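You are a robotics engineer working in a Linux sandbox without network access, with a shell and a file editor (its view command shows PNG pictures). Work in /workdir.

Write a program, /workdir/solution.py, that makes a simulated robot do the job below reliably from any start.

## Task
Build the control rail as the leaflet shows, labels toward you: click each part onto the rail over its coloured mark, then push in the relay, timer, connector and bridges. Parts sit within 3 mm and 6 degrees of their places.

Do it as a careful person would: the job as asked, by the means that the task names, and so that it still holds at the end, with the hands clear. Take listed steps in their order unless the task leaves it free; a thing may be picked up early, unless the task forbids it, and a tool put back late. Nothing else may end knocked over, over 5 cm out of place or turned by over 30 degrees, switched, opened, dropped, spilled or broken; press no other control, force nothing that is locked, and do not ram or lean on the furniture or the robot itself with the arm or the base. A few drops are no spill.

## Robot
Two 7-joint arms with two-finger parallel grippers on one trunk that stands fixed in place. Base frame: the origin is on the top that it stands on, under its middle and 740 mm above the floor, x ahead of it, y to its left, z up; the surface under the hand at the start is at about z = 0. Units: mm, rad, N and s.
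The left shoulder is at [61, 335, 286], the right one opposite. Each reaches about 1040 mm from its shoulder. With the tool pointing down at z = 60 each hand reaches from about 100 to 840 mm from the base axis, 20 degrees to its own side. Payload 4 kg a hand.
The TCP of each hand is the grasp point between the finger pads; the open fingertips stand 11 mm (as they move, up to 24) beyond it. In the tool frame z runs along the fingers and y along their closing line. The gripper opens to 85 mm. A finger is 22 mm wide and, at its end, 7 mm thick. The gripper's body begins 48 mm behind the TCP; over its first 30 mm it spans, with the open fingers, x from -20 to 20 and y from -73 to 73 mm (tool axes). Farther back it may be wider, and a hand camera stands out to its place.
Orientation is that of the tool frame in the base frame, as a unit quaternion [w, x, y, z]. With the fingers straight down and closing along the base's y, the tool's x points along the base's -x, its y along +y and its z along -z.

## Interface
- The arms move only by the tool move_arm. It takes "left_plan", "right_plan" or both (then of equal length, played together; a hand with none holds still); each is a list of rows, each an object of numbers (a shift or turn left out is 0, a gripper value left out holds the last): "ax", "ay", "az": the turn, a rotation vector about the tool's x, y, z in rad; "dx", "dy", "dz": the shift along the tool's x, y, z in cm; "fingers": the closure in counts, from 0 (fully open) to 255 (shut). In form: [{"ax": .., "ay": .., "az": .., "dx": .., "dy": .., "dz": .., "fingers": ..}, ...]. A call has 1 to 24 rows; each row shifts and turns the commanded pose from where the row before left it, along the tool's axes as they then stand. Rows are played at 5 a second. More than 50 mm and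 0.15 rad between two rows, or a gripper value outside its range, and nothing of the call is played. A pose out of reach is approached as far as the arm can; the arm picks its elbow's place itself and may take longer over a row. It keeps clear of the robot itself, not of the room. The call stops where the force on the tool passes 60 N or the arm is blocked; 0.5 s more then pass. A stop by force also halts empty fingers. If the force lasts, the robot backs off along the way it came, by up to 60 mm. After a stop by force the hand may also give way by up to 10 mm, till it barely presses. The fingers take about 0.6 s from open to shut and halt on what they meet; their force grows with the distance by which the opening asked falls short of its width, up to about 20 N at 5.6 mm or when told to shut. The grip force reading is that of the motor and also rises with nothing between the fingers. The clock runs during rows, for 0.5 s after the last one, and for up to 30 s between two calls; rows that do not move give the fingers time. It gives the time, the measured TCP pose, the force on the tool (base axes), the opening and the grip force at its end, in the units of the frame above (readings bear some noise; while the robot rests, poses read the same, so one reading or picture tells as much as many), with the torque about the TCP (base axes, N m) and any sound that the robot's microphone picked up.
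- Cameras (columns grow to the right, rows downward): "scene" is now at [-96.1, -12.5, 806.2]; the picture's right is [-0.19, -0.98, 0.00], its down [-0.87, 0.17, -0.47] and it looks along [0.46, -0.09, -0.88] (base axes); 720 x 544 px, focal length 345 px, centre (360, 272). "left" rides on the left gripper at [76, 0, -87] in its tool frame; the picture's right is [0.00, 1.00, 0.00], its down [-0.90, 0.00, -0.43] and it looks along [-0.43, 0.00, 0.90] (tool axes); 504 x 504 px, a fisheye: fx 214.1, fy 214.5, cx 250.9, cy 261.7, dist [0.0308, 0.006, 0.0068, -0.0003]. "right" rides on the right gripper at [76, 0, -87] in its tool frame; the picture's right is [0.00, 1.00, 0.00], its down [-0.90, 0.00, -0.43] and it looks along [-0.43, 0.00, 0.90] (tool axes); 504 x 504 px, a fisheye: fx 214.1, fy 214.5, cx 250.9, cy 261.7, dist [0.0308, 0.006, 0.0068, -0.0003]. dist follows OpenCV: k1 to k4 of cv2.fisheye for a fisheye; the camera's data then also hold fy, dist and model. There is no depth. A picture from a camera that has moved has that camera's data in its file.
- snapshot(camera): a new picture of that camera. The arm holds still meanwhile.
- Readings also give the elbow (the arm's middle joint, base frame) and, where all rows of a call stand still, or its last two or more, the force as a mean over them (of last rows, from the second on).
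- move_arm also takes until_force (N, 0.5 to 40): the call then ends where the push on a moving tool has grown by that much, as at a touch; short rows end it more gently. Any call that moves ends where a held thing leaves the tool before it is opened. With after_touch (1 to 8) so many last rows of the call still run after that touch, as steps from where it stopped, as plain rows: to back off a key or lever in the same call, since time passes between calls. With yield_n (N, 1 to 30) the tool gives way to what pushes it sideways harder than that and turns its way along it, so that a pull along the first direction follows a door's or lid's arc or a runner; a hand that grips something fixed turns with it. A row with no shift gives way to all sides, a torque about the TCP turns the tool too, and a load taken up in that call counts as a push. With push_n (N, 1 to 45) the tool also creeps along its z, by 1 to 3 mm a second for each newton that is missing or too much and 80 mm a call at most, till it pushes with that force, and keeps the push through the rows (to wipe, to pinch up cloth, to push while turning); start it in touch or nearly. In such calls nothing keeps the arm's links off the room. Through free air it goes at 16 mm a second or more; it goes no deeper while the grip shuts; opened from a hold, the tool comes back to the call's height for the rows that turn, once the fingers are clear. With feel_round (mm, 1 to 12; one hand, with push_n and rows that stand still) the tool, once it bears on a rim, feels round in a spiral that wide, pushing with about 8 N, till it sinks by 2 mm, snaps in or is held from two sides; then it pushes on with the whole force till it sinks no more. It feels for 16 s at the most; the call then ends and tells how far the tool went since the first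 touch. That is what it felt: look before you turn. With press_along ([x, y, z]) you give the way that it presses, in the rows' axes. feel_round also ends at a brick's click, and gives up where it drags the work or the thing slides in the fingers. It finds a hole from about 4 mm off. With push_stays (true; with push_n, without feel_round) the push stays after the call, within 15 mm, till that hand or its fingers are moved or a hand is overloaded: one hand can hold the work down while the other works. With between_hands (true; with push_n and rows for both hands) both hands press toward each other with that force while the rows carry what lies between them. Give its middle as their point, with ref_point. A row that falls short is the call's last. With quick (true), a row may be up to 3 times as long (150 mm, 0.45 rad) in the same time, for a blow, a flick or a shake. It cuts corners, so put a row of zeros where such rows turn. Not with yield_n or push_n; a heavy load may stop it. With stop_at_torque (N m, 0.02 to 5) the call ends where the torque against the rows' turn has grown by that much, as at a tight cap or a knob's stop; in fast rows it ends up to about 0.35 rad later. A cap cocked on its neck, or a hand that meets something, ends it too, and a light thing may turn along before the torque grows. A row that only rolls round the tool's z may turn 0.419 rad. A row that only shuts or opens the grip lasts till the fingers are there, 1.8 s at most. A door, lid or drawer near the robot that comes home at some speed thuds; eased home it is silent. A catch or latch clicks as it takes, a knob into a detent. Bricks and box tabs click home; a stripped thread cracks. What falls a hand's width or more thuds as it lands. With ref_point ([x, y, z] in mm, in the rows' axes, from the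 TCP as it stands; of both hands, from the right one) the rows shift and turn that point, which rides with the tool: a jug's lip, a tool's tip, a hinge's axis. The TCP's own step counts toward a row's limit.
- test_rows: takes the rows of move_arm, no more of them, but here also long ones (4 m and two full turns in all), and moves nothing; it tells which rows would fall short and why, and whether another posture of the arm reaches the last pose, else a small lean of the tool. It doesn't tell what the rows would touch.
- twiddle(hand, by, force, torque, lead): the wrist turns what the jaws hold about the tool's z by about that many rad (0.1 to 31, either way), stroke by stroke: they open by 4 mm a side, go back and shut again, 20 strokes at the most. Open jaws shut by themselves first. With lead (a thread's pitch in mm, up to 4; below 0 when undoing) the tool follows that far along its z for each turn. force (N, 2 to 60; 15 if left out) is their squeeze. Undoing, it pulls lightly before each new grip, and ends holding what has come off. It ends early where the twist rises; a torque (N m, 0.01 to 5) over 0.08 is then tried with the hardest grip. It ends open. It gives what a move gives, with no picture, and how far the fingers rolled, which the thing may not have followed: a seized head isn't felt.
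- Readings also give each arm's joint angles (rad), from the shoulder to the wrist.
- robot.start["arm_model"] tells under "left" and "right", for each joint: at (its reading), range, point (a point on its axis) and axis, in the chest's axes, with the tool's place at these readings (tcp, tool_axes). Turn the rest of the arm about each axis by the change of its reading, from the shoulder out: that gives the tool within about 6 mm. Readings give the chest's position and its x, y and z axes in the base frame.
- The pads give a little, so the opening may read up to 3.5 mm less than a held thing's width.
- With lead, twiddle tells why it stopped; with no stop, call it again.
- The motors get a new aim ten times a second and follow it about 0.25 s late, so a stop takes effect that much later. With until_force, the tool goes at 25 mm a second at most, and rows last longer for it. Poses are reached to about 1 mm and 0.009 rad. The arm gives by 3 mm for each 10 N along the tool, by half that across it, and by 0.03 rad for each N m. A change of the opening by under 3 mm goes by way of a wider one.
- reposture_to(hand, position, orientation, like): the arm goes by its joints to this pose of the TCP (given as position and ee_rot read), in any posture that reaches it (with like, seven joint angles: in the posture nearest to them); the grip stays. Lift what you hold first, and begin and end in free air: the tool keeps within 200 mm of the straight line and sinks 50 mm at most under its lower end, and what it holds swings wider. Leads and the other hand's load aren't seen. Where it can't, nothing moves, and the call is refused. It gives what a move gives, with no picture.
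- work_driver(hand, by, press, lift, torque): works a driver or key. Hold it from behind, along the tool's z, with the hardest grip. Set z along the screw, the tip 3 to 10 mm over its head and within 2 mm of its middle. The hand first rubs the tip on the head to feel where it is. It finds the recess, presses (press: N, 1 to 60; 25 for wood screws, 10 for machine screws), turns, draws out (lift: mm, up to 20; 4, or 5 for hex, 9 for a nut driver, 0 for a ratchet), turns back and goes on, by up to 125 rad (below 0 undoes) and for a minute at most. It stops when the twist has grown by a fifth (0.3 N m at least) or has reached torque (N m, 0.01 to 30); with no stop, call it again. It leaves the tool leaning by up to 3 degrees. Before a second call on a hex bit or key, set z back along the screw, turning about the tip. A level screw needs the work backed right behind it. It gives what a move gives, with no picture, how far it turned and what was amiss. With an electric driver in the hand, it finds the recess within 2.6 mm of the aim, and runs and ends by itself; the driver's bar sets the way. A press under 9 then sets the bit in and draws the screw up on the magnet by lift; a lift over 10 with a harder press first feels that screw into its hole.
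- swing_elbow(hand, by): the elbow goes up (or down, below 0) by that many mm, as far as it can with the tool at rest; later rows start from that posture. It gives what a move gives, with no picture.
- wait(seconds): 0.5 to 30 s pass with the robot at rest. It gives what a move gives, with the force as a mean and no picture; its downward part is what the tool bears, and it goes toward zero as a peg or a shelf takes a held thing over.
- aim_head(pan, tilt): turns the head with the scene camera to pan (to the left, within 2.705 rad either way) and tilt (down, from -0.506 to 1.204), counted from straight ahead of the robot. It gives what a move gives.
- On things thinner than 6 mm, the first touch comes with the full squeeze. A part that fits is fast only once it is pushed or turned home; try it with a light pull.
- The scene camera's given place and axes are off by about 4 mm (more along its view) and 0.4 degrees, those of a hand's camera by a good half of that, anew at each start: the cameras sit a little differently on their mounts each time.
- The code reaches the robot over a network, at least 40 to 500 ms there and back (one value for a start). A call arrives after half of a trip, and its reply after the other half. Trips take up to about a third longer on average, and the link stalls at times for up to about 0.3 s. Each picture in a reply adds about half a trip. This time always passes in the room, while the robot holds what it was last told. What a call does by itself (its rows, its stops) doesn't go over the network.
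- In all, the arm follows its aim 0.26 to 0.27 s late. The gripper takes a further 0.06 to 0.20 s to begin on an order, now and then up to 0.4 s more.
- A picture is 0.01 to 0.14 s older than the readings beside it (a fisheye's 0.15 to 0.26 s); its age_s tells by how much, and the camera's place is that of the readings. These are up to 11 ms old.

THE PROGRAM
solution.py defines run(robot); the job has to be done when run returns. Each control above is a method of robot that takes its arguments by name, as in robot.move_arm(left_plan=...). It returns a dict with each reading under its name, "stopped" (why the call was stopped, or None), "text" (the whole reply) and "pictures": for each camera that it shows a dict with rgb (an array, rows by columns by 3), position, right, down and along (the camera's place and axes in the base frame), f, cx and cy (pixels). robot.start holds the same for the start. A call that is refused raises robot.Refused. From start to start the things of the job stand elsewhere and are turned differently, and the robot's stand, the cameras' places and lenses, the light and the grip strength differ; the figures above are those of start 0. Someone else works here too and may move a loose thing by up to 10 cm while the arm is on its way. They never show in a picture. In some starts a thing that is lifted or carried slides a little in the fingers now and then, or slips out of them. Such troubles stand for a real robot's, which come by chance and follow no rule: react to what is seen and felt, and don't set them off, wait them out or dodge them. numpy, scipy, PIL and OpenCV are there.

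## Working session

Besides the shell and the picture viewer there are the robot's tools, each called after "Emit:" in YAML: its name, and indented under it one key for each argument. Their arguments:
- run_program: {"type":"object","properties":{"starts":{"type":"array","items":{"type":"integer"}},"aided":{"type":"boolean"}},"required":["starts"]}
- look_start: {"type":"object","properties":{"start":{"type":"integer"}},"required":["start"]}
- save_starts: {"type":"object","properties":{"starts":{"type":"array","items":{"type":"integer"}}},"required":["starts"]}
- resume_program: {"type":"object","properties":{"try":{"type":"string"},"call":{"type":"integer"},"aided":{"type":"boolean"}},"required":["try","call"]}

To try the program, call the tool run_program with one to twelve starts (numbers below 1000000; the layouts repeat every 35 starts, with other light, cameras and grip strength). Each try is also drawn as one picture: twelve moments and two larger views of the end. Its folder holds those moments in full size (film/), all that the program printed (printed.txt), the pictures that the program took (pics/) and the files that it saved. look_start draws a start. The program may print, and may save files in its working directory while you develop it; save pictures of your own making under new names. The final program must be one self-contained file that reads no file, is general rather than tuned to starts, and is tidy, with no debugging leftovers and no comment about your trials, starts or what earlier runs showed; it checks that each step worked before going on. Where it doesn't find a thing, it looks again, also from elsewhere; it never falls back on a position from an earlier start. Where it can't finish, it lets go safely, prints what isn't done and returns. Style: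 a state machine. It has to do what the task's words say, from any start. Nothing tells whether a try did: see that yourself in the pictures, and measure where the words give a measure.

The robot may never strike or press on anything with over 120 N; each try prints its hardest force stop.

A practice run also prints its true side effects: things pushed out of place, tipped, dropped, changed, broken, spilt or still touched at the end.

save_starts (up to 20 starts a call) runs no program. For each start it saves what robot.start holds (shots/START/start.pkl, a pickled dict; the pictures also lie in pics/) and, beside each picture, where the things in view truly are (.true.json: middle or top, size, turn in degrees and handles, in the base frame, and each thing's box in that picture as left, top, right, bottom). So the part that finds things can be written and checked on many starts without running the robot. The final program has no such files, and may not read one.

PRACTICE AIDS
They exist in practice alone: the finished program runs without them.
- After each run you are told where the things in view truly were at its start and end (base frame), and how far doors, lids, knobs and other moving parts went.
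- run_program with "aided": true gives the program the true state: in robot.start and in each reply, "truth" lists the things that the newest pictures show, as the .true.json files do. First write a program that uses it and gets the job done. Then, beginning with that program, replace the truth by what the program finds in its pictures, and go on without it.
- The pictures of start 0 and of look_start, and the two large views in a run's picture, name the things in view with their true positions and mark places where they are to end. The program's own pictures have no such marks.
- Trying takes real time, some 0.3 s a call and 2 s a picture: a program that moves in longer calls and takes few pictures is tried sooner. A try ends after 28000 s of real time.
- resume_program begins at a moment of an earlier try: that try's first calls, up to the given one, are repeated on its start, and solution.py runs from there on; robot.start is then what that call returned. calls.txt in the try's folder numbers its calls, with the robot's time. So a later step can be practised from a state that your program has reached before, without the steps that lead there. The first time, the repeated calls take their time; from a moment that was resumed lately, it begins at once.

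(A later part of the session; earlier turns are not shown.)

```bash
cd /workdir; cat src/k_job.py
```

```text
# ---------------------------------------------------------------------------- the state machine

HAND_ROOM = Shape([box(44, 96, -SEAT, 60)], step=0)    # what has to be free round a part's place
RAIL_TRIES = [(0, 0), (1.2, 0), (0, 1.5), (0, -1.5)]    # aims along and across the rail, for a part that sticks
PLUG_TRIES = [(0, 0), (1.5, 0), (-1.5, 0), (0, 1.4), (0, -1.4), (3, 0), (-3, 0)]


def squared(R, k):
    """The turn R, with that one of its axes which is nearest to the frame's axis k laid along it."""
    axis = R[:, abs(R[k]).argmax()]
    return Rotation.align_vectors([np.eye(3)[k] * np.sign(axis[k])], [axis])[0].as_matrix() @ R


def squeezed(part):
    """A part in the tool frame, once the pads have centred and squared it."""
    return Part(part.kind, pose(part.middle * (1, 0, 1), squared(part.pose[:3, :3], 1)) @ pose(-part.shape.middle))


def settled(part):
    """A part as it comes to rest on the table."""
    return Part(part.kind, pose(part.middle * (1, 1, 0)) @ resting(part.kind, squared(part.pose[:3, :3], 2)))


def slip(a, b):
    """How far two poses of a held part differ across the hand camera's line of sight."""
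    faces = a.shape.middle + np.r_[np.eye(3), -np.eye(3)] * a.shape.size / 2
    return abs((placed(a.pose, faces) - placed(b.pose, faces)) @ unit(np.cross((0, 1, 0), a.middle - CAMERA))).max()


class Job:
    """Each state is a method that returns the next one. A Setback leads to the state recover."""

    def __init__(self, robot):
        self.rig = Rig(robot)
        self.bench = self.lookout = self.planner = None
        self.rough_trays, self.views = [], []
        self.pick = self.arm = None     # the plan in progress and the arm at work
        self.lost_at = None             # where the bench is not as it was known
        self.plans = self.setbacks = self.searches = 0    # within the present step

    def run(self):
        state = self.find_room
        while state:
            try:
                state = state()
            except Setback as setback:
                print(f'Setback: {setback}.')
                state = self.recover

    @property
    def step(self):
        return min(set(range(len(KIT) + 1)) - {part.step for part in self.bench.fitted})

    @property
    def goal(self):
        """The pose that the present step's part is to have."""
        board, fitted, step = self.bench.board.pose, self.bench.fitted, self.step
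        if step >= len(ON_RAIL):
            _, hosts, seat = PLUGS[step - len(ON_RAIL)]
            return board @ pose(np.mean([local(board, fitted[i].pose[:3, 3]) for i in hosts], 0) + seat)
        place = MARKS[step]
        if step:
            flush = local(board, fitted[-1].pose[:3, 3])[0] + (WIDTHS[step - 1] + WIDTHS[step]) / 2
            bridged = any(hosts == (step - 1, step) for _, hosts, _ in PLUGS)
            place = max(flush, place - 1.2) if bridged else max(flush + .1, place)
        return board @ pose((place, 0, SEAT))

    def check_load(self, arm):
        if abs(arm.gap - arm.width) > 3:
            raise Setback(f'the {arm.load.kind.name} has slipped from the grip')

    def check_grip(self, arm, view):
        """Makes sure that a held part sits in the hand as it should, and has not slid since it was first seen there."""
        self.check_load(arm)
        seen, first = self.lookout.find_load(arm, view), arm.seen
        leeway = (2.1 if first else 3.2) * (1 + self.setbacks / 5)
        if slip(seen, first or arm.load) > leeway or first and seen.support * leeway < first.support:
            raise Setback(f'the {seen.kind.name} has slid in the hand')
        arm.seen = first or seen

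    def check_board(self, view, held=()):
        if not self.bench.follow_board([view], held):
            self.lost_at = self.bench.board.middle
            raise Setback('the board is not where it was')

    # ----- getting to know the bench

    def find_room(self):
        for aim in (None, (0, 1.1), (.35, 1.), (-.35, 1.2)):
            if aim:
                self.rig.call('aim_head', pan=aim[0], tilt=aim[1])
            view = View((self.rig.robot.snapshot(camera='scene') if aim else self.rig.robot.start)['pictures']['scene'])
            board = find_board(view)
            if board is not None:
                board, _ = fit(BOARD, board, [view])
                table = find_table(view, board)
                self.bench = Bench(table, Thing(BOARD, board), [], find_leaflet(view, board, table))
                self.rough_trays, self.rig.room = find_trays(view, board), self.bench.tall
                self.lookout, self.planner = Lookout(self.rig, self.bench), Planner(self.rig, self.bench)
                return self.calibrate
        print('The board was not found.')
        return self.let_go

    def calibrate(self):
        for arm in self.rig.arms:
            views = next(filter(None, (self.lookout.calibrate(arm, twist) for twist in (0, 20, -20, 40))), None)
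            if not views:
                print(f'The {arm.name} camera could not be matched with the board.')
                return self.let_go
            self.views += views
        return self.survey

    def survey(self):
        bench = self.bench
        views, self.views = self.views + self.lookout.scan(bench.board.middle, 600, 195.), []
        bench.trays = fit_trays(self.rough_trays, views)
        bench.find_parts([bench.balance(view) for view in views],
                         [(bench.spots, VIVID, False), (bench.spots, KINDS, False), (bench.pockets, KINDS, False),
                          (bench.faint_spots, KINDS, False)])
        return self.plan

    def search(self):
        """Looks for the step's part: where it was lost, where something like it was seen, then everywhere."""
        bench, kind = self.bench, KIT[self.step]
        leads = [lead for lead in bench.leads if lead.kind is kind]
        if self.lost_at is not None:
            views, self.lost_at = self.lookout.scan(self.lost_at, 170, 170., 3), None
        elif leads:
            lead = max(leads, key=lambda part: part.score)
            bench.leads.remove(lead)
            views = self.lookout.scan(lead.middle, 45, 125., 3)
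        elif self.searches < 3:
            self.searches += 1
            views = self.lookout.scan(bench.board.middle, 750, 215. - 25 * self.searches, shift=27. * self.searches)
        else:
            print(f'The {kind.name} was not found.')
            return self.let_go
        bench.review(views)
        bench.find_parts(views, [(bench.spots, KINDS, False), (bench.spots, [kind], True), (bench.pockets, [kind], False),
                                 (bench.faint_spots, [kind], False), (bench.tops, [kind], False)])
        return self.plan

    # ----- fetching a part

    def plan(self):
        """Chooses the next pick: of a part that lies on the step's place, of the step's part, or of one that hems it in."""
        self.plans += 1
        if self.step == len(KIT) or self.plans > 30:
            return self.let_go
        kind, goal, loose = KIT[self.step], self.goal, self.bench.loose
        parts = [part for part in loose if part.kind is kind]
        if not parts:
            return self.search
        in_the_way = [part for part in loose if Thing(HAND_ROOM, goal).distance(part.corners).min() < 0]
        crowd = [other for other in loose if any(0 < length(other.middle - part.middle) < 90 for part in parts)]
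        picks = (self.planner.pick(some, goal, some is not parts) for some in (in_the_way, parts, crowd))
        self.pick = next(filter(None, picks), None)
        if not self.pick:
            self.lost_at = parts[self.setbacks % len(parts)].middle
            raise Setback(f'there is no way to pick up the {kind.name}')
        self.arm = self.pick.arm
        return self.approach

    def approach(self):
        """Goes over the part and makes sure that it is still there."""
        arm, part, reach = self.arm, self.pick.part, self.pick.reach
        self.planner.failed.append((arm, reach.tool))
        if arm.gap < 80:
            self.rig.grip(arm, 85)
        self.rig.travel(arm, reach.hover, reach.joints)
        self.rig.rest(arm)
        before = part.corners
        if not self.bench.confirm(part, [self.lookout.look(arm)]):
            self.bench.loose.remove(part)
            self.lost_at = part.middle
            raise Setback(f'the {part.kind.name} is not where it was')
        if length(part.corners - before).max() > 5:
            self.planner.failed.pop()
            return self.plan
        return self.grasp

    def grasp(self):
        rig, arm, part, grip = self.rig, self.arm, self.pick.part, self.pick.grip
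        T = part.pose @ grip.tool
        way = way_out(T)
        tips = placed(T, [(x, 0, tip_reach(grip.opening)) for x in (-11, 11)])
        clear = pose(way * ((part.corners @ way).max() - (tips @ way).min() + 7)) @ T
        self.lost_at = part.middle
        rig.glide(arm, clear, gap=grip.opening, until_force=8)
        rig.settle(arm, clear, 1.5)
        rig.creep(arm, pose(way * 3) @ T, 16, step=3, until_force=6)
        rig.glide(arm, T)
        rig.settle(arm, T, .9)
        rig.grip(arm, 0)
        if not grip.width - 4 < arm.gap < grip.span + 3:
            raise Setback(f'the fingers closed to {arm.gap:.0f} mm on the {part.kind.name}')
        self.bench.loose.remove(part)
        arm.load, arm.width, arm.seen = squeezed(Part(part.kind, inv(arm.tool) @ part.pose)), arm.gap, None
        self.lost_at = None
        if self.pick.purpose != 'set_down':
            self.check_grip(arm, self.lookout.look(arm))
        rig.withdraw(arm)
        self.check_load(arm)
        self.planner.failed.pop()
        return getattr(self, self.pick.purpose)

    def set_down(self):
        """Stands the held part on a free spot, from where it can be picked up better."""
        rig, arm = self.rig, self.arm
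        reach = self.planner.setting_down(arm, arm.load, arm.width, self.goal)
        if not reach:
            raise Setback(f'there is no way to set the {arm.load.kind.name} down')
        self.planner.failed.append((arm, reach.tool))
        rig.travel(arm, reach.hover, reach.joints)
        self.check_load(arm)
        if not rig.shift(arm, *offset(arm.tool, raised(reach.tool, 13)), until_force=5)['stopped']:
            rig.shift(arm, -24 * UP, step=1.2, until_force=2.5)
        self.check_load(arm)
        if (arm.tool - reach.tool)[2, 3] > 20:
            self.lost_at = reach.tool[:3, 3]
            raise Setback(f'something is in the way of the {arm.load.kind.name}')
        self.planner.failed.pop()
        self.bench.loose.append(settled(arm.held))
        rig.grip(arm, arm.width + 12)
        arm.load = None
        rig.withdraw(arm)
        return self.plan if self.lost_at is None else self.search

    def hand_over(self):
        """Passes a bridge to the other hand, which takes it by its flat faces."""
        rig, giver, taker = self.rig, self.arm, self.rig.other(self.arm)
        meeting = self.planner.meeting(giver, giver.load, giver.width)
        if not meeting:
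            raise Setback('there is no place to hand the bridge over')
        offer, take = meeting
        self.planner.failed.append((giver, offer.tool))
        rig.travel(giver, offer.tool, offer.joints)
        rig.grip(taker, 26)
        rig.travel(taker, take.hover, take.joints, beside=True)
        self.check_grip(giver, self.lookout.look(giver))
        T = giver.tool @ inv(offer.tool) @ take.tool
        rig.glide(taker, T @ pose((0, 0, -18)), until_force=6)
        rig.creep(taker, T @ pose((0, 0, -2)), 9, step=3, until_force=4)
        rig.glide(taker, T)
        rig.settle(taker, T, .8)
        rig.grip(taker, 0)
        if not 6 < taker.gap < 11:
            raise Setback('the other hand missed the bridge')
        load = squeezed(Part(giver.load.kind, inv(taker.tool) @ giver.held.pose))
        rig.grip(giver, giver.width + 16)
        giver.load, taker.load, taker.width, taker.seen, self.arm = None, load, taker.gap, None, taker
        rig.glide(giver, giver.tool @ pose((0, 0, -25)), step=8)
        rig.glide(giver, giver.tool @ pose((0, 0, -70)))
        self.check_grip(taker, self.lookout.look(taker))
        taker.load = Part(load.kind, pose((taker.seen.middle - load.middle) * (1, 0, 1)) @ load.pose)
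        self.planner.failed.pop()
        return self.carry

    # ----- fitting a part

    def sight(self):
        """Looks at the held part and the board. Gives the tool pose that seats the part."""
        arm = self.arm
        view = self.lookout.look(arm)
        self.check_grip(arm, view)
        self.check_board(view, [arm.held])
        return min((self.goal @ twin @ inv(arm.load.pose) for twin in arm.load.kind.twins),
                   key=lambda T: angle_of(inv(arm.tool) @ T))

    def carry(self):
        """Takes the held part over its place."""
        arm = self.arm
        reach = self.planner.mounting(arm, arm.load, arm.width, self.goal)
        if not reach:
            raise Setback(f'the {arm.load.kind.name} cannot be fitted with this grip')
        self.planner.failed.append((arm, reach.tool))
        self.rig.travel(arm, reach.hover, reach.joints)
        self.rig.rest(arm)
        self.check_load(arm)
        self.planner.failed.pop()
        T = self.sight()
        if length((T - reach.tool)[:3, 3]) > 4 or angle_of(inv(T) @ reach.tool) > 4:
            raise Setback('the board has moved')
        self.rig.creep(arm, self.lead_in(4, 18) @ T, 26, until_force=6)
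        self.rig.rest(arm)
        return self.insert

    def lead_in(self, gap, height):
        """The shift from a part's place to above it; on the rail, with a gap to its neighbour."""
        return pose(self.bench.board.pose[:3, 0] * gap * (self.step < len(ON_RAIL)) + UP * height)

    def insert(self):
        """Presses the part home; where it sticks, tries again a little to the side."""
        arm, T = self.arm, self.sight()
        for x, y in RAIL_TRIES if self.step < len(ON_RAIL) else PLUG_TRIES:
            aim = pose(self.bench.board.pose[:3, :2] @ (x, y)) @ T
            self.rig.glide(arm, self.lead_in(1.2, 14) @ aim)
            if self.press(aim):
                return self.release
            self.rig.shift(arm, UP * (14 - (arm.tool - T)[2, 3]), step=5, rest=1)
            self.check_grip(arm, self.lookout.look(arm))
        raise Setback(f'the {arm.load.kind.name} does not go in')

    def press(self, T):
        """Lowers the tool onto T in small steps and gives way to what pushes it aside. Tells whether the part is home."""
        rig, arm = self.rig, self.arm
        rig.shift(arm, np.zeros(3), rest=3)
        free, snaps, force = arm.read('force'), rig.snaps, np.zeros(3)
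        for _ in range(30):
            move, turn = offset(arm.tool, T)
            error, drag, touching = length(move[:2]), length(force[:2]), force[2] > 2
            if drag > 3:
                aside = force * (1 - 1.5 / drag) / STIFFNESS
            else:
                aside = move * min(.7, .9 / error) if error > .6 and drag < 1.8 and not touching else np.zeros(3)
            rig.shift(arm, (*aside[:2], -2), turn * (0 if touching else .6), rest=2)
            self.check_load(arm)
            force, height = arm.read('force') - free, (arm.tool - T)[2, 3]
            if rig.snaps > snaps or force[2] > (20 if height < 5 else 13) or height < -6:
                break
        rig.shift(arm, force / STIFFNESS * (.6, .6, .9))
        if rig.snaps > snaps or arm.load.kind in BRIDGES and height < 4:
            return True
        rig.shift(arm, 3 * UP, rest=3)
        if (arm.read('force') - free)[2] < -4 and (arm.tool - T)[2, 3] < 1.5:
            rig.shift(arm, -3 * UP)
            return True
        return False

    def release(self):
        arm, goal = self.arm, self.goal
        along = local(goal, arm.held.pose[:3, 3])[0] if self.step < len(ON_RAIL) else 0
        part = Part(arm.load.kind, goal @ pose((along, 0, 0)))
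        self.rig.grip(arm, arm.width + 6)
        part.step, arm.load = self.step, None
        self.bench.fitted.append(part)
        self.rig.withdraw(arm)
        self.rig.grip(arm, 85)
        return self.verify

    def verify(self):
        """Measures where the part sits, and makes sure that the bridges, which do not click, are in their holes."""
        bench, part = self.bench, self.bench.fitted[-1]
        view = self.lookout.look(self.arm)
        self.check_board(view)
        along = np.array([[*bench.board.pose[:3, 0], 0, 0, 0]])
        T, support = fit(part.shape, part.pose, [view], bench.fitted[:-1], along, (3, 2))
        if support > .35:
            part.pose = T
        for bridge in [other for other in bench.fitted if other.kind in BRIDGES]:
            if colour_match(bridge.kind, bridge.pose, [view]) < -.1 or bridge is part and support < .25:
                bench.fitted.remove(bridge)
                self.lost_at = bridge.middle
                raise Setback(f'the {bridge.kind.name} is not in its holes')
        self.plans = self.setbacks = self.searches = 0
        self.planner.failed = []
        return self.plan

    # ----- setbacks and the end

    def recover(self):
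        """Frees the hands. A part that is still held is set down, to be gripped anew."""
        rig = self.rig
        self.setbacks += 1
        if self.bench is None or self.setbacks > 14:
            return self.let_go
        for arm in rig.arms:
            if arm.load:
                rig.grip(arm, 0)
                arm.width = arm.gap
                if arm.gap < 1.5:
                    self.lost_at, arm.load = arm.tool[:3, 3], None
            if not arm.load and arm.read('grip_force') > 5:
                rig.grip(arm, arm.gap + 12)
        for arm in rig.arms:
            if not arm.load and length((arm.tool - rig.other(arm).tool)[:3, 3]) < 90:
                rig.shift(arm, -70 * arm.tool[:3, 2], step=12)
            rig.withdraw(arm)
        self.arm = next((arm for arm in rig.arms if arm.load), None)
        return self.set_down if self.arm else self.plan if self.lost_at is None else self.search

    def let_go(self):
        """Lowers what is still held onto whatever is below it, and lifts the hands clear."""
        for arm in self.rig.arms:
            with contextlib.suppress(Setback):
                if arm.load:
                    self.rig.shift(arm, -UP * (arm.held.corners[:, 2].min() + 10), step=3, until_force=3)
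                if arm.load or arm.read('grip_force') > 5:
                    self.rig.grip(arm, arm.gap + 12)
                    arm.load = None
                self.rig.withdraw(arm)
                if arm.tool[2, 3] < 150:
                    self.rig.shift(arm, 50 * UP)
        return self.report

    def report(self):
        fitted = self.bench.fitted if self.bench else []
        faults = [f'the {kind.name} is not fitted' for step, kind in enumerate(KIT) if all(p.step != step for p in fitted)]
        faults += [f'the {part.kind.name} is off its mark' for part, mark in zip(fitted, MARKS)
                   if abs(local(self.bench.board.pose, part.pose[:3, 3])[0] - mark) > 3]
        print('Not done: ' + '; '.join(faults) + '.' if faults else 'The control rail is built.')


def run(robot):
    Job(robot).run()
```

```bash
cd /workdir; cat src/h_motion.py
```

```text
# -------------------------------------------------------------------------------------- motion

UPPER_ARM, FOREARM, HAND = 420.8, 314.4, 309.5
CRUISE = 99.    # the height at which the lowest point of a hand or its load travels
STIFFNESS = np.array([6.7, 6.7, 2.3])    # of an upright tool, in N for each mm
WRIST_TO_TOOL = np.diag([-1., -1., 1.])


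class Setback(Exception):
    """A step did not go as planned."""


class Refusal(Setback):
    """The robot would not carry out a call."""


def chain_of_balls(a, b, radius, step=25.):
    return Balls(np.linspace(a, b, 1 + math.ceil(np.linalg.norm(np.subtract(b, a)) / step)), radius)


MAST = [Thing(Shape([box((-130, 80), 58, 40, 112)], step=0)),
        Balls([(0, 0, z) for z in (0, 15, 30)], 53.), chain_of_balls((-15, 0, 110), (-150, 0, 760), 32.),
        Balls([(-115, 0, 810)], 95.)]


def gap_to(centres, radii, obstacles, enough):
    """Least distance between a set of spheres and the obstacles, capped at enough."""
    middle = (centres.min(0) + centres.max(0)) / 2
    extent = (length(centres - middle) + radii).max()
    least = enough
    for obstacle in obstacles:
        if obstacle.distance(middle[None])[0] - extent < least:
            least = min(least, float((obstacle.distance(centres) - radii).min()))
    return least


def zyz(M):
    return np.stack([np.arctan2(M[:, 1, 2], M[:, 0, 2]), np.arccos(np.clip(M[:, 2, 2], -1, 1)),
                     np.arctan2(M[:, 2, 1], -M[:, 2, 0])], 1)


class Arm:
    """One arm's readings, kinematics and body."""

    def __init__(self, rig, name):
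        self.rig, self.name = rig, name
        left = name == 'left'
        self.shoulder = np.array([60., 330. if left else -330., 285.7])
        self.signs = np.array([-1, 1, 1, 1, 1, 1, 1] if left else [1, 1, -1, 1, -1, 1, -1])
        self.limits = np.array(rig.robot.start['arm_model'][name]['range'])
        self.column = chain_of_balls(self.shoulder * (1, 1, 0), self.shoulder, 51., 18.)
        self.mount = np.eye(4)    # how the camera sits off its given place
        self.load = None          # the held part, with its pose in the tool frame
        self.seen = None          # the same part as the hand's camera first showed it
        self.width = 0.           # its width between the pads

    def read(self, key):
        return np.array(self.rig.reading[f'{self.name}_{key}'], float)

    @property
    def tool(self):
        return pose(self.read('position'), Rotation.from_quat(np.roll(self.read('ee_rot'), -1)).as_matrix())

    @property
    def joints(self):
        return self.read('joint angles')

    @property
    def gap(self):
        return float(np.clip(self.read('finger_gap'), 0, 85))

    @property
    def held(self):
        """The held part in the base frame."""
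        return Part(self.load.kind, self.tool @ self.load.pose)

    def links(self, joints):
        """Elbows, wrists and tool poses for rows of joint angles."""
        a = np.degrees(np.atleast_2d(joints) * self.signs).T
        upper = rot('z', a[0]) @ rot('y', a[1]) @ rot('z', a[2])
        fore = upper @ rot('y', a[3])
        T = np.tile(np.eye(4), (len(upper), 1, 1))
        T[:, :3, :3] = fore @ rot('z', a[4]) @ rot('y', a[5]) @ rot('z', a[6]) @ WRIST_TO_TOOL
        elbow = self.shoulder + UPPER_ARM * upper[:, :, 2]
        wrist = elbow + FOREARM * fore[:, :, 2]
        T[:, :3, 3] = wrist + HAND * T[:, :3, 2]
        return elbow, wrist, T

    def postures(self, T):
        """All joint angles that put the tool at T, and how awkward each of them is."""
        wrist = T[:3, 3] - HAND * T[:3, 2]
        span = float(length(wrist - self.shoulder))
        if not 240 < span < 722:
            return np.zeros((0, 7)), np.zeros(0)
        axis = (wrist - self.shoulder) / span
        along = (UPPER_ARM ** 2 - FOREARM ** 2 + span ** 2) / (2 * span)
        top = unit(UP - axis * axis[2])
        swing = np.radians(np.arange(-72., 73, 4) + 1e-3)[:, None]
        elbow = self.shoulder + along * axis + math.sqrt(UPPER_ARM ** 2 - along ** 2) * (
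            top * np.cos(swing) + np.cross(axis, top) * np.sin(swing))
        upper, fore = unit(elbow - self.shoulder), unit(wrist - elbow)
        hinge = unit(np.cross(upper, fore))
        first = zyz(np.stack([np.cross(hinge, upper), hinge, upper], 2))
        last = zyz(np.stack([np.cross(hinge, fore), hinge, fore], 1) @ T[:3, :3] @ WRIST_TO_TOOL)
        bend = np.arccos((upper * fore).sum(1))[:, None]
        both = [[angles, angles * (1, -1, 1) + (np.pi, 0, np.pi)] for angles in (first, last)]
        q = np.concatenate([np.hstack([a, bend, b]) for a, b in itertools.product(*both)]) * self.signs
        q = (q + np.pi) % (2 * np.pi) - np.pi
        room = np.minimum(q - self.limits[:, 0], self.limits[:, 1] - q).min(1)
        cost = (np.tile(abs(swing[:, 0]), 4) + .5 * abs(q[:, 2]) + .25 * q[:, 4] ** 2 + 5 * np.maximum(0, .35 - room)
                + 3 * np.maximum(0, .35 - abs(q[:, 5])) + .8 * (q[:, 5] < 0) + np.maximum(0, abs(q[:, 0]) - 1.8))
        keep = room > .07
        return q[keep], cost[keep]

    def follow(self, joints, T):
        """The posture that reaches a near pose T from the given one, or None."""
        q, _ = self.postures(T)
        change = abs(q - joints).max(1, initial=0)
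        return q[change.argmin()] if len(q) and change.min() < .9 else None

    def limb(self, joints):
        """Spheres round the links down to the gripper, for rows of joint angles."""
        elbow, wrist, T = self.links(joints)
        chains = [np.linspace(self.shoulder + 0 * elbow, elbow, 10)[1:], np.linspace(elbow, wrist, 9)[1:],
                  np.linspace(wrist, T[:, :3, 3] - 150 * T[:, :3, 2], 6)[1:]]
        return np.concatenate(chains).transpose(1, 0, 2), np.repeat([56., 52., 47.], [9, 8, 5]), T

    def body(self, joints=None):
        """The whole arm above its column, roughly, as an obstacle."""
        centres, radii, T = self.limb(self.joints if joints is None else joints)
        hand = placed(T[0], [(0, 35, -55), (0, -35, -55), (0, 0, -5), (0, 0, -105), (68, 0, -110), (55, 0, -155)])
        return Balls(np.concatenate([centres[0], hand]), np.r_[radii, 44, 44, 54, 48, 32, 48])

    def hand(self):
        return hand_balls(self.gap, self.load)

    def clearance(self, joints, hand, obstacles, floor=None, enough=40.):
        """Least distance from the obstacles, and from the level floor, over rows of joint angles."""
        limbs, radii, tools = self.limb(joints)
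        hands = hand.centres @ tools[:, :3, :3].transpose(0, 2, 1) + tools[:, None, :3, 3]
        least = enough if floor is None else min(enough, float((hands[..., 2] - hand.radii).min() - floor))
        least = gap_to(limbs.reshape(-1, 3), np.tile(radii, len(limbs)), obstacles, least)
        least = gap_to(limbs[:, -7:].reshape(-1, 3), np.tile(radii[-7:], len(limbs)), [self.column], least)
        for i in range(0, len(hands), 4):
            some = hands[i:i + 4]
            least = gap_to(some.reshape(-1, 3), np.tile(hand.radii, len(some)), [self.column] + obstacles, least)
        return least


def way_out(T):
    """The most upward direction in the plane of the pads."""
    return unit(UP - T[:3, 1] * T[2, 1])


def sweep(a, b):
    return np.linspace(a, b, 2 + int(abs(b - a).max() / .07))


class Rig:
    """The robot's two arms, moved clear of each other and of the room."""

    def __init__(self, robot):
        self.robot, self.reading = robot, robot.start
        self.arms = [Arm(self, 'left'), Arm(self, 'right')]
        self.room = []    # walls and other tall things
        self.snaps = 0    # how often a part was heard to click home

    def other(self, arm):
        return self.arms[arm is self.arms[0]]

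    def fixtures(self, arm):
        return self.room + MAST + [self.other(arm).column]

    def call(self, control, **arguments):
        try:
            self.reading = getattr(self.robot, control)(**arguments)
        except self.robot.Refused as refusal:
            raise Refusal(f'{control} was refused: {refusal}')
        self.snaps += any(line.startswith('heard') and ('snap' in line or 'click' in line)
                          for line in self.reading['text'].splitlines())
        return self.reading

    def look(self, arm):
        picture = self.robot.snapshot(camera=arm.name)['pictures'][arm.name]
        bodies = MAST + [a.column for a in self.arms] + [self.other(arm).body()]
        view = View(picture, arm.mount, arm.tool, arm.gap, bodies)
        view.arm = arm
        return view

    def best_posture(self, arm, T, hand, margin=10., near=None):
        """A good posture for the pose T that is clear of the fixtures, and its cost; or None."""
        q, cost = arm.postures(T)
        fixtures = self.fixtures(arm)
        if not len(q) or gap_to(placed(T, hand.centres), hand.radii, fixtures + [arm.column], margin) < margin:
            return None
        cost = cost + .12 * abs(q - (arm.joints if near is None else near)).max(1)
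        for i in np.argsort(cost)[[0, *range(1, min(len(q), 36), 3)]]:
            centres, radii, _ = arm.limb(q[i])
            if gap_to(centres[0], radii, fixtures, margin + 8) >= margin + 8:
                return q[i], cost[i]
        return None

    def route(self, arm, goal, obstacles, shunned=()):
        """Postures that lead to the goal along straight lines in the joints, but not first to a shunned one; or None."""
        start, hand = arm.joints, arm.hand()
        floor = CRUISE - 15
        need = min([15.] + [arm.clearance(q, hand, obstacles, floor) - 3 for q in (start, goal)])
        stops = [start, goal]
        for t, (q2, q4) in itertools.product((0, .5, 1), ((.45, 1.55), (.05, 1.95), (-.2, 1.8))):
            blend = start + t * (goal - start)
            stops.append(np.array([blend[0] * (1 - .3 * (abs(blend[0]) > 1.6)), q2, 0, q4, 0, np.pi - q2 - q4, blend[6]]))
        stops += [q - (0, lift, 0, lift / 3, 0, -lift, 0) for q in (start, goal) for lift in (.12, .3)]
        random = np.random.default_rng(len(shunned))
        stops += [start + random.random() * (goal - start) + random.normal((0, -.2, 0, 0, 0, 0, 0), .35) for _ in range(16)]
        stops = stops[:2] + [q for q in np.clip(stops[2:], arm.limits[:, 0] + .1, arm.limits[:, 1] - .1)]
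        known = {}

        def passable(leg):
            if leg not in known:
                path = sweep(stops[leg[0]], stops[leg[1]])
                known[leg] = all(arm.clearance(q, hand, obstacles, floor, need) >= need for q in (path[-1], path[::4], path))
            return known[leg]

        duration = abs(np.array(stops)[:, None] - np.array(stops)).max(2) + .5
        ways = [(0, *via, 1) for n in range(3) for via in itertools.permutations(range(2, len(stops)), n)]
        barred = {i for i, stop in enumerate(stops) for q in shunned if abs(stop - q).max() < .2}
        ways = [way for way in ways if way[1] not in barred]
        for way in sorted(ways, key=lambda w: sum(duration[leg] for leg in zip(w, w[1:]))):
            legs = list(zip(way, way[1:]))
            if all(passable(leg) for leg in [legs[0], legs[-1]] + legs):
                return [stops[i] for i in way]
        return None

    def make_way(self, arm, postures):
        """Folds the other arm away if it stands near any of these postures."""
        other = self.other(arm)

        def distance(joints):
            return gap_to(*swept, [other.body(joints)], 200.)

        bodies = [arm.body(q) for q in postures]
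        swept = np.concatenate([b.centres for b in bodies]), np.concatenate([b.radii for b in bodies])
        if distance(other.joints) > 45:
            return
        roll, turn = other.joints[6], other.joints[0]
        parks = [np.array([q1, q2, 0, q4, 0, np.pi - q2 - q4, roll])
                 for q1 in np.arange(-2.8, 2.9, .4) for q2, q4 in ((-.2, 2.05), (.15, 1.75))]
        obstacles = self.fixtures(other)
        parks = [q for q in parks if other.clearance(q, other.hand(), obstacles) > 20]
        for park in sorted(parks, key=lambda q: 2 * abs(q[0] - turn) + abs(q[0]) - min(distance(q), 130) / 12)[:6]:
            if distance(park) > 20 and self.go(other, park, obstacles + [arm.body()]):
                return

    def swing(self, arm, a, b, T=None):
        """Moves an arm from one posture to another, in pieces that are straight enough for the robot."""
        path = arm.links(sweep(a, b))[2][:, :3, 3]
        stray = length(path - np.linspace(path[0], path[-1], len(path))).max()
        sag = min(path[0, 2], path[-1, 2]) - path[:, 2].min()
        pieces = 1 + int(math.sqrt(max(stray / 130, sag / 25)))
        for i, q in enumerate(np.linspace(a, b, pieces + 1)[1:], 1):
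            target = T if T is not None and i == pieces else arm.links(q)[2][0]
            reply = self.call('reposture_to', hand=arm.name, position=target[:3, 3].tolist(), like=q.tolist(),
                              orientation=np.roll(Rotation.from_matrix(target[:3, :3]).as_quat(), 1).tolist())
            if reply['stopped']:
                raise Setback(f'the {arm.name} arm was stopped: {reply["stopped"]}')

    def go(self, arm, goal, obstacles, T=None):
        """Takes an arm to a posture, by another route where the robot refuses one. Tells whether it got there."""
        shunned = []
        while len(shunned) < 5:
            way = self.route(arm, goal, obstacles, shunned)
            if not way:
                break
            try:
                for a, b in zip(way, way[1:]):
                    self.swing(arm, a, b, T if b is way[-1] else None)
                return True
            except Refusal:
                shunned.append(b)
        return False

    def travel(self, arm, T, joints=None, beside=False):
        """Takes the tool to T through free air. With beside, the other arm stays where it is."""
        if joints is None:
            found = self.best_posture(arm, T, arm.hand())
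            if not found:
                raise Setback(f'the {arm.name} arm cannot reach {T[:3, 3].round()}')
            joints = found[0]
        fixtures = self.fixtures(arm)
        if not beside:
            way = self.route(arm, joints, fixtures) or [arm.joints, joints]
            self.make_way(arm, [q for a, b in zip(way, way[1:]) for q in sweep(a, b)[::2]] + [joints])
        if not self.go(arm, joints, fixtures + [self.other(arm).body()], T):
            raise Setback(f'the {arm.name} arm finds no way to {T[:3, 3].round()}')

    def shift(self, arm, move, turn=np.zeros(3), step=30., rest=0, gap=None, **options):
        """Moves the tool in a straight line by a shift and a rotation vector (rad), both in base axes."""
        R = arm.tool[:3, :3]
        n = max(1, math.ceil(length(np.asarray(move, float)) / step), math.ceil(length(turn) / .12))
        twist = R.T @ turn / n
        rows = []
        for _ in range(n):
            rows.append(dict(zip(('dx', 'dy', 'dz', 'ax', 'ay', 'az'), np.r_[R.T @ move / n / 10, twist].tolist())))
            R = R @ Rotation.from_rotvec(twist).as_matrix()
        if gap is not None:
            rows[0]['fingers'] = closure(gap)
        rows += [{'dz': 0.}] * rest
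        for i in range(0, len(rows), 24):
            reply = self.call('move_arm', **{f'{arm.name}_plan': rows[i:i + 24]}, **options)
            if reply['stopped']:
                break
        return reply

    def glide(self, arm, T, **options):
        """Moves the tool in a straight line to T."""
        reply = self.shift(arm, *offset(arm.tool, T), **options)
        if reply['stopped'] or length((T - arm.tool)[:3, 3]) > 8:
            raise Setback(f'the {arm.name} hand did not get to {T[:3, 3].round()}: {reply["stopped"] or "it fell short"}')

    def creep(self, arm, T, stride, **options):
        """Glides to T in several calls, each of which makes up for the error of the one before."""
        back = (arm.tool - T)[:3, 3]
        for share in np.linspace(1, 0, 1 + math.ceil(length(back) / stride))[1:]:
            self.glide(arm, pose(back * share) @ T, **options)

    def settle(self, arm, T, tolerance):
        """Corrects the tool's pose in small steps."""
        for gain in (.75, .55, .45):
            move, turn = offset(arm.tool, T)
            if length(move) < tolerance and length(turn) < .015 * tolerance:
                break
            self.shift(arm, gain * move, gain * turn)

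    def withdraw(self, arm):
        """Takes a hand up to where it can travel."""
        for step, most in ((7, 22), (20, 150), (20, 150)):
            hand, way = arm.hand(), way_out(arm.tool)
            lack = CRUISE - (placed(arm.tool, hand.centres)[:, 2] - hand.radii).min()
            if lack > 4:
                reply = self.shift(arm, way * min(lack / way[2], most), step=step, rest=most > 22)
                if reply['stopped']:
                    raise Setback(f'the {arm.name} hand was stopped on its way up: {reply["stopped"]}')

    def grip(self, arm, gap):
        return self.call('move_arm', **{f'{arm.name}_plan': [{'fingers': closure(gap)}]})

    def rest(self, arm):
        """Lets the arm come to rest, as it has to for a picture."""
        return self.shift(arm, np.zeros(3))
```

```bash
cd /workdir; cat src/i_plan.py src/j_look.py
```

```text
# ------------------------------------------------------------------------------------- planning

STEEPEST = 62.    # the most that the tool may lean at the table
TURN_COST = 8.    # the cost of each quarter turn that is left for another pick
FACES = [np.eye(3), rot('y', 90), rot('y', -90), rot('x', 90), rot('x', -90), rot('x', 180)]
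Grip = namedtuple('Grip', 'tool width span opening cost')   # tool is in the part's frame; span is the width, if askew
Reach = namedtuple('Reach', 'tool hover joints cost')       # joints is the posture at hover, clear above tool
Pick = namedtuple('Pick', 'part arm grip reach purpose cost')


def hover_over(T, hand):
    """The pose on the way out from T at which the hand is high enough to travel."""
    lowest = (placed(T, hand.centres)[:, 2] - hand.radii).min()
    return pose(way_out(T) * max(CRUISE - lowest, 25) / way_out(T)[2]) @ T


def clearances(tools, hand, obstacles, enough=6.):
    """For each of some similar tool poses, the hand's least distance from the table and the obstacles."""
    found = [np.zeros(0)]
    for i in range(0, len(tools), 64):
        points = hand.centres @ tools[i:i + 64, :3, :3].transpose(0, 2, 1) + tools[i:i + 64, None, :3, 3]
        least = np.minimum(points[..., 2] - hand.radii, enough)
        middles = points.mean(0)
        spread = length(points - middles).max(0) + hand.radii
        for obstacle in obstacles:
            near = obstacle.distance(middles) - spread < enough
            if near.any():
                least[:, near] = np.minimum(least[:, near], obstacle.distance(points[:, near]) - hand.radii[near])
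        found.append(least.min(1))
    return np.concatenate(found)


def grips_on(kind, hold, R, offsets, depths):
    """Tool poses in a part's frame that grip a hold with the tool turned by R; the width gripped; their costs."""
    middle, width = hold.mean(0), round(abs(R[:, 1]) @ (hold[1] - hold[0]))
    ticks = [[middle[k]] if abs(R[k, 1]) > .5 else spaced(*hold[:, k], 1.) for k in range(3)]
    face = (np.stack(np.meshgrid(*ticks), -1).reshape(-1, 3) - middle) @ R
    offsets, tips = np.array(offsets, float), face[:, 2].min() - .5 + np.array(depths)
    across, along = 1. * (abs(face[:, 0] - offsets[:, None]) < PAD_WIDTH / 2), 1. * (face[:, 2] < tips[:, None])
    area = across @ along.T + 1e-6
    lever = (across * face[:, 0]) @ along.T / area - (kind.shape.middle - middle) @ R[:, 0]
    i, j = np.nonzero(area > 45)
    tools = np.tile(pose(R=R), (len(i), 1, 1))
    tools[:, :3, 3] = middle + np.c_[offsets[i], np.zeros(len(i)), tips[j] - tip_reach(width)] @ R.T
    return tools, width, 70 / area[i, j] + abs(lever[i, j]) / 15


def resting(kind, R):
    """The pose of a part that is turned by R and stands on the table at the origin."""
    return pose(-R @ kind.shape.middle * (1, 1, 0) - UP * (kind.shape.corners @ R[2]).min(), R)


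def turns_needed(kind, R):
    """How many quarter turns a part is from the way in which it is best picked up: upright, a bridge flat."""
    if kind in BRIDGES:
        return round(math.acos(min(abs(R[2, 1]), 1)) / (np.pi / 2), 1)
    return round(lean_of(R[:3, 2]) / 90, 1)


class Planner:
    """Chooses grips and postures that keep clear of everything."""

    def __init__(self, rig, bench):
        self.rig, self.bench = rig, bench
        self.failed = []    # arms with tool poses that did not work

    def obstacles(self, place, but=None):
        bench = self.bench
        things = bench.fixed + bench.loose + bench.tall + MAST + [arm.column for arm in self.rig.arms]
        return [thing for thing in things if thing is not but and thing.distance(place[None])[0] < 300]

    def reach(self, arm, T, width, load, empty=False):
        """How an arm comes down to T; with its load or, if empty, to fetch it. None if it cannot."""
        laden = hand_balls(width, load)
        found = self.rig.best_posture(arm, T, hand_balls(width), 3.)
        hover = hover_over(T, hand_balls(85) if empty else laden)
        if not found or any(arm.follow(found[0], high) is None for high in (hover, hover_over(T, laden))):
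            return None
        joints = arm.follow(found[0], hover)
        if arm.clearance(joints, hand_balls(85) if empty else laden, self.rig.fixtures(arm)) < 5:
            return None
        repeats = sum(other is arm and length((T - U)[:3, 3]) < 40 and angle_of(inv(U) @ T) < 20 for other, U in self.failed)
        return Reach(T, hover, joints, .5 * found[1] + 2.5 * repeats)

    def best_grip(self, part, tools, width, costs, skew=0):
        """The best of some grips that is free to be taken, or None. A skew turns the hand about the vertical."""
        obstacles = self.obstacles(part.middle)
        if not len(tools) or lean_of(-(part.pose @ tools[0])[:3, 2]) > STEEPEST:
            return None
        span = width
        if skew:
            tools = inv(part.pose) @ pose(part.middle, rot('z', skew)) @ pose(-part.middle) @ part.pose @ tools
            span = 2 * abs(local(tools[0], part.shape.corners)[:, 1]).max()
        order = np.argsort(costs)
        order = order[clearances(part.pose @ tools[order], hand_balls(span + 3), obstacles, 1.) >= .9]
        way = way_out(part.pose @ tools[0])
        path = np.array([pose(way * h) for h in (4, 8, 13, 19, 26, 35, 48, 65, 90)])
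        best = None
        for i, opening in itertools.product(order[np.unique(np.geomspace(1, len(order), 24).astype(int)) - 1]
                                            if len(order) else (), (span + 15, span + 7)):
            if best is None or costs[i] + 4 / 6 < best.cost:
                T, hand = part.pose @ tools[i], hand_balls(opening)
                room = min(clearances(path @ T, hand, obstacles).min(), clearances(T[None], hand, obstacles)[0] * 5)
                if room > 1.5 and (best is None or costs[i] + 4 / room < best.cost):
                    best = Grip(tools[i], width, span, min(opening, 85), costs[i] + 4 / room)
        return best

    def mounting(self, arm, load, width, goal):
        """How an arm brings the part in its hand to its place, or None."""
        obstacles, found = self.obstacles(goal[:3, 3]), []
        for twin in load.kind.twins:
            T = goal @ twin @ inv(load.pose)
            room = min(clearances(T[None], hand_balls(width + more), obstacles)[0] for more in (0, 6))
            reach = room > -.3 and lean_of(-T[:3, 2]) < 20 and self.reach(arm, T, width, load)
            found += [reach._replace(cost=reach.cost + 1 / np.clip(room, .3, 3))] if reach else []
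        return min(found, key=lambda reach: reach.cost, default=None)

    def fetchers(self, kind, goal):
        """The arms by which a part gets to its place: those that reach it or, for a bridge, hand it to one that does."""
        able = [arm for arm in self.rig.arms
                if any(self.rig.best_posture(arm, goal @ facing_down(UP * 60, yaw), hand_balls(40)) for yaw in (0, 180))]
        return [self.rig.other(arm) for arm in able] if kind in BRIDGES else able

    def free_spots(self, arm, fetchers, but):
        """The roomiest places on the bare table that an arm and one of the fetchers reach."""
        bench = self.bench
        spots = bench.cells[4:-4:3, 4:-4:3].reshape(-1, 3) * (1, 1, 0)
        easy = {arm: abs(length((spots - arm.shoulder)[:, :2]) - 485) < 175 for arm in self.rig.arms}
        spots = spots[easy[arm] & np.any([easy[other] for other in fetchers or [arm]], 0) & (spots[:, 0] > 100)]
        things = [thing for thing in bench.fixed + bench.loose + bench.leads if thing is not but]
        room = np.min([thing.shape.hull.distance(local(thing.pose, spots + UP * 10)) for thing in things]
                      + [thing.distance(spots + UP * z) - 40 for thing in bench.tall + MAST for z in (10, 70)], 0)
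        worth = np.minimum(room, 65) - .04 * length(spots - bench.board.middle)
        for _, T in self.failed:
            worth -= 40 * (length((spots - T[:3, 3])[:, :2]) < 50)
        chosen = []
        for _ in range(8):
            chosen.append(spots[worth.argmax()])
            worth[length(spots - chosen[-1]) < 70] = -1e9
        return chosen

    def setting_down(self, arm, load, width, goal, but=None):
        """How an arm sets the part in its hand down on the table, as near to upright as it can; or None."""
        kind, hands = load.kind, [hand_balls(width), hand_balls(width + 12)]
        spots = self.free_spots(arm, self.fetchers(kind, goal), but)
        for R in sorted(FACES, key=lambda R: (turns_needed(kind, R), abs(R[2]) @ kind.shape.size)):
            T = resting(kind, R) @ inv(load.pose)
            lift = max(0., 1 - clearances(T[None], hands[0], [])[0])
            if lean_of(-T[:3, 2]) > STEEPEST + 3 or lift > 3:
                continue
            found = []
            for rank, spot in enumerate(spots):
                obstacles = self.obstacles(spot, but)
                for yaw in range(0, 360, 45):
                    U = pose(spot + UP * lift, rot('z', yaw)) @ T
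                    path = np.array([raised(U, h) for h in (6, 30, 60)])
                    if all(clearances(path, hand, obstacles).min() > 5.5 for hand in (hands[1], hand_balls(width, load))):
                        reach = self.reach(arm, U, width, load)
                        found += [reach._replace(cost=reach.cost + .2 * rank + TURN_COST * turns_needed(kind, R))] if reach else []
                if len(found) > 5:
                    break
            if found:
                return min(found, key=lambda reach: reach.cost)
        return None

    def meeting(self, giver, load, width):
        """Where an arm offers a bridge, held by its ends, to the other one: the Reach of each, or None."""
        taker, found = self.rig.other(giver), []
        for x, z in itertools.product((330, 280, 380, 230), (165, 220)):
            T = facing_down((x, 0, z), math.copysign(90, taker.shoulder[1]), 45)
            T = T if (T @ load.pose)[2, 2] > 0 else T @ pose(R=rot('z', 180))
            offer = self.rig.best_posture(giver, T, hand_balls(width, load), 20.)
            for yaw in (0, 180) if offer else ():
                U = T @ load.pose @ facing_down((0, 0, load.kind.holds[0][1, 2] - 7 + tip_reach(9)), yaw)
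                hover = U @ pose((0, 0, -75))
                take = self.rig.best_posture(taker, hover, hand_balls(85), 20.)
                if take and taker.follow(take[0], U) is not None:
                    repeats = sum(length((V - T)[:3, 3]) < 30 or length((V - U)[:3, 3]) < 30 for _, V in self.failed)
                    found.append((Reach(T, T, offer[0], .3 * offer[1] + repeats + z / 200), Reach(U, hover, take[0], .3 * take[1])))
        return min(found, key=lambda pair: pair[0].cost + pair[1].cost, default=None)

    def picks_to_mount(self, part, goal):
        """Picks after which the part can go straight to its place."""
        obstacles = self.obstacles(goal[:3, 3], part)
        for yaw in (0, 180):
            tools, width, costs = grips_on(part.kind, part.kind.holds[0], rot('z', yaw) @ rot('y', 180), range(-9, 10),
                                           (7, 9, 11, 12, 13, 16, 20, 24))
            for twin in part.kind.twins:
                room = np.min([clearances(goal @ twin @ tools, hand_balls(width + more), obstacles, 3.) for more in (0, 6)], 0)
                keep = room > 1
                grip = self.best_grip(part, tools[keep], width, costs[keep] + 3 / room[keep] - .5)
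                for arm in self.rig.arms if grip else ():
                    yield arm, grip, 'carry', lambda load: self.mounting(arm, load, width, goal)

    def picks_to_hand_over(self, part, goal):
        """Picks of a lying bridge by its ends that leave its top free."""
        for yaw, pitch in itertools.product((90, 270), (90, -90)):
            R = rot('z', yaw) @ rot('y', pitch)
            tools, width, costs = grips_on(part.kind, part.kind.holds[0], R, [-12 * R[2, 0]], (7, 8))
            grip = self.best_grip(part, tools, width, costs + 1)
            for arm in self.fetchers(part.kind, goal) if grip else ():
                yield arm, grip, 'hand_over', lambda load: (self.meeting(arm, load, width) or [None])[0]

    def picks_to_set_down(self, part, goal, skews=(0,)):
        """Picks after which the part can be set down in the open, turned toward upright."""
        kind, options = part.kind, []
        closings = [*rot('z', [0, 90, 180, 270]), *rot('x', [90, -90])]
        for hold, closing, pitch in itertools.product(kind.holds, closings, range(0, 360, 15)):
            turn = closing @ rot('y', pitch)
            leans = [lean_of(-R @ turn[:, 2]) for R in [part.pose[:3, :3]] + FACES]
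            faces = [(turns_needed(kind, R), lean, i) for i, (R, lean) in enumerate(zip(FACES, leans[1:])) if lean <= STEEPEST]
            if leans[0] <= STEEPEST and faces:
                turns, lean, i = min(faces)
                tools, width, costs = grips_on(kind, hold, turn, range(-12, 13, 3), np.arange(6, 28, 1.5))
                lift = np.maximum(0, 1.5 - clearances(resting(kind, FACES[i]) @ tools, hand_balls(width), []))
                costs += TURN_COST * turns + (leans[0] / 55) ** 2 + (lean / 55) ** 2 + lift / 2
                if (lift < 3).any():
                    options.append((costs[lift < 3].min(), tools[lift < 3], width, costs[lift < 3], turns))
        for (_, tools, width, costs, turns), skew in itertools.product(sorted(options, key=lambda o: o[0]), skews):
            grip = self.best_grip(part, tools, width, costs + 3 - TURN_COST * turns + abs(skew) / 15, skew)
            for arm in self.rig.arms if grip else ():
                yield arm, grip, 'set_down', lambda load: self.setting_down(arm, load, width, goal, part)

    def weigh(self, part, options, enough=8):
        """The first few options that an arm can carry out, with their whole costs."""
        picks = []
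        for arm, grip, purpose, onward in options:
            load = Part(part.kind, inv(grip.tool))
            reach = self.reach(arm, part.pose @ grip.tool, grip.width, load, empty=True)
            then = reach and onward(load)
            picks += [Pick(part, arm, grip, reach, purpose, grip.cost + reach.cost + then.cost)] if then else []
            if len(picks) >= enough:
                break
        return picks

    def pick(self, parts, goal, aside=False):
        """The best way to pick up one of the parts for the goal or, with aside, to take it out of the way; or None."""
        picks = []
        for part in () if aside else parts:
            picks += self.weigh(part, self.picks_to_mount(part, goal))
            picks += self.weigh(part, self.picks_to_hand_over(part, goal)) if part.kind in BRIDGES else []
        for part in parts:
            if min([pick.cost for pick in picks], default=99) > 6.5:
                picks += self.weigh(part, self.picks_to_set_down(part, goal), 6)
        for part in parts:
            if min([pick.cost for pick in picks], default=99) > 13:
                picks += self.weigh(part, self.picks_to_set_down(part, goal, (12, -12, 24, -24)), 4)
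        return min(picks, key=lambda pick: pick.cost, default=None)


# -------------------------------------------------------------------------------------- looking

class Lookout:
    """Takes the hands' cameras to where they are needed, and measures with them."""

    def __init__(self, rig, bench):
        self.rig, self.bench = rig, bench
        self.field = None    # a view with open fingers, to tell what a camera would see

    def look(self, arm):
        return self.bench.balance(self.rig.look(arm))

    def visit(self, arm, T):
        """The view from a tool pose, or None if the arm cannot get there."""
        try:
            if arm.gap < 80:
                self.rig.grip(arm, 85)
            self.rig.travel(arm, T)
            self.rig.rest(arm)
        except Setback:
            return None
        return self.look(arm)

    def calibrate(self, arm, twist):
        """Finds how an arm's camera sits, by looking at the board from three sides. Gives the views, or none."""
        board, views = self.bench.board, []
        side = heading(board.middle - arm.shoulder) + twist
        for turn in (90, 180, 270)[::1 if arm.joints[6] * arm.signs[6] > 0 else -1]:
            poses = [facing_down(board.pose[:3, 3] + UP * 112, side + turn + more) @ pose((-back, 0, 0))
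                     for more in (0, 25, -25, 50, -50) for back in (45, 10, -40)]
            tries = (self.visit(arm, T) for T in poses if self.rig.best_posture(arm, T, hand_balls(85), 20))
            views += itertools.islice(filter(None, itertools.islice(tries, 3)), 1)
        guesses = [T for T in map(find_board, views) if T is not None]
        if len(views) < 2 or not guesses:
            return []
        guess = pose(np.mean(guesses, 0)[:3, 3], Rotation.from_matrix(np.array(guesses)[:, :3, :3]).mean().as_matrix())
        mount, T, support = max((calibrate(views, start) for start in (guess, board.pose)), key=lambda found: found[2])
        if support < .68:
            return []
        arm.mount, board.pose, self.field = mount, T, views[0]
        for view in views:
            view.pose = view.given @ mount
        return views

    def viewpoints(self, cells, height, wanted, shift):
        """Arms with tool poses from which each of the cells is seen often enough."""
        rig, field = self.rig, self.field
        camera = inv(field.tool) @ field.given
        blockers = rig.room[1:] + MAST + [arm.column for arm in rig.arms]
        lo, hi = cells.min(0) - 70 + shift, cells.max(0) + 100
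        options = []
        for eye in grid(np.arange(lo[0], hi[0], 80), np.arange(lo[1], hi[1], 80), height - CAMERA[2]).reshape(-1, 3):
            near = np.flatnonzero(length(cells - eye) < 1.4 * eye[2])
            for body in blockers:
                near = near[~body.hides(eye, cells[near])]
            for arm, turn in itertools.product(rig.arms, (90, 180, 270)):
                T = facing_down(eye, heading(eye - arm.shoulder) + turn) @ pose(-CAMERA)
                if len(near) and 200 < length((T[:3, 3] - arm.shoulder)[:2]) < 680:
                    covered = near[sample(field.free, field.project(cells[near], T @ camera)) > 0]
                    worth = (1 if turn == 180 else .85) * (.7 if eye[1] * np.sign(arm.shoulder[1]) < -30 else 1)
                    options.append((arm, T, covered, worth * (1.3 - .3 * length(cells[covered] - eye) / eye[2])))
        chosen, lacking = [], np.full(len(cells), wanted)
        while options:
            gains = [worth @ lacking[covered] for _, _, covered, worth in options]
            if max(gains) < 3:
                break
            arm, T, covered, _ = options.pop(int(np.argmax(gains)))
            if rig.best_posture(arm, T, hand_balls(85), 25):
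                lacking[covered] = np.maximum(lacking[covered] - 1, 0)
                chosen.append((arm, T))
                options = [option for option in options if length((option[1] @ camera - T @ camera)[:3, 3]) > 50]
        return chosen

    def scan(self, place, radius, height, wanted=2, shift=0.):
        """Views of the table within a radius of a place."""
        cells = self.bench.cells[3::7, 3::7] if radius > 100 else self.bench.cells[::3, ::3]
        cells = cells[(length((cells - place)[..., :2]) < radius) & (cells[..., 0] > -95)]
        for body in self.rig.room + MAST + [arm.column for arm in self.rig.arms]:
            cells = cells[body.distance(cells) > 5]
        views, plan = [], self.viewpoints(cells, height, wanted, shift) if len(cells) else []
        for arm in self.rig.arms[::-1]:
            poses = [T for other, T in plan if other is arm]
            while poses:
                ways = [abs(self.rig.best_posture(arm, T, hand_balls(85))[0] - arm.joints).max() for T in poses]
                views.append(self.visit(arm, poses.pop(int(np.argmin(ways)))))
        return list(filter(None, views))

    def find_load(self, arm, view):
        """The held part in the tool frame as a view shows it, which is only across the line of sight."""
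        part, (x, y, z) = arm.held, arm.tool[:3, :3].T
        across = unit(np.cross(y, part.middle - view.eye))
        freedom = np.array([[*across, 0, 0, 0], [*y, 0, 0, 0], [0, 0, 0, *y]])
        turns = Rotation.from_rotvec(np.outer(np.radians(np.arange(-36, 37, 3)), y)).as_matrix() @ part.pose[:3, :3]
        (slid, _), = sweep_shape(part.shape, part.kind.paint, turns, part.middle, lattice(12, 1.)[:, :2] @ (x, z),
                                 [Patch(view, part.middle, 70)])
        finds = [fit(part.shape, T, [view], self.bench.fitted, freedom, (3, 2), .3) for T in (part.pose, slid)]
        T, support = finds[finds[1][1] > finds[0][1] + .08]
        seen = Part(part.kind, inv(arm.tool) @ T)
        seen.support = support
        return seen
```

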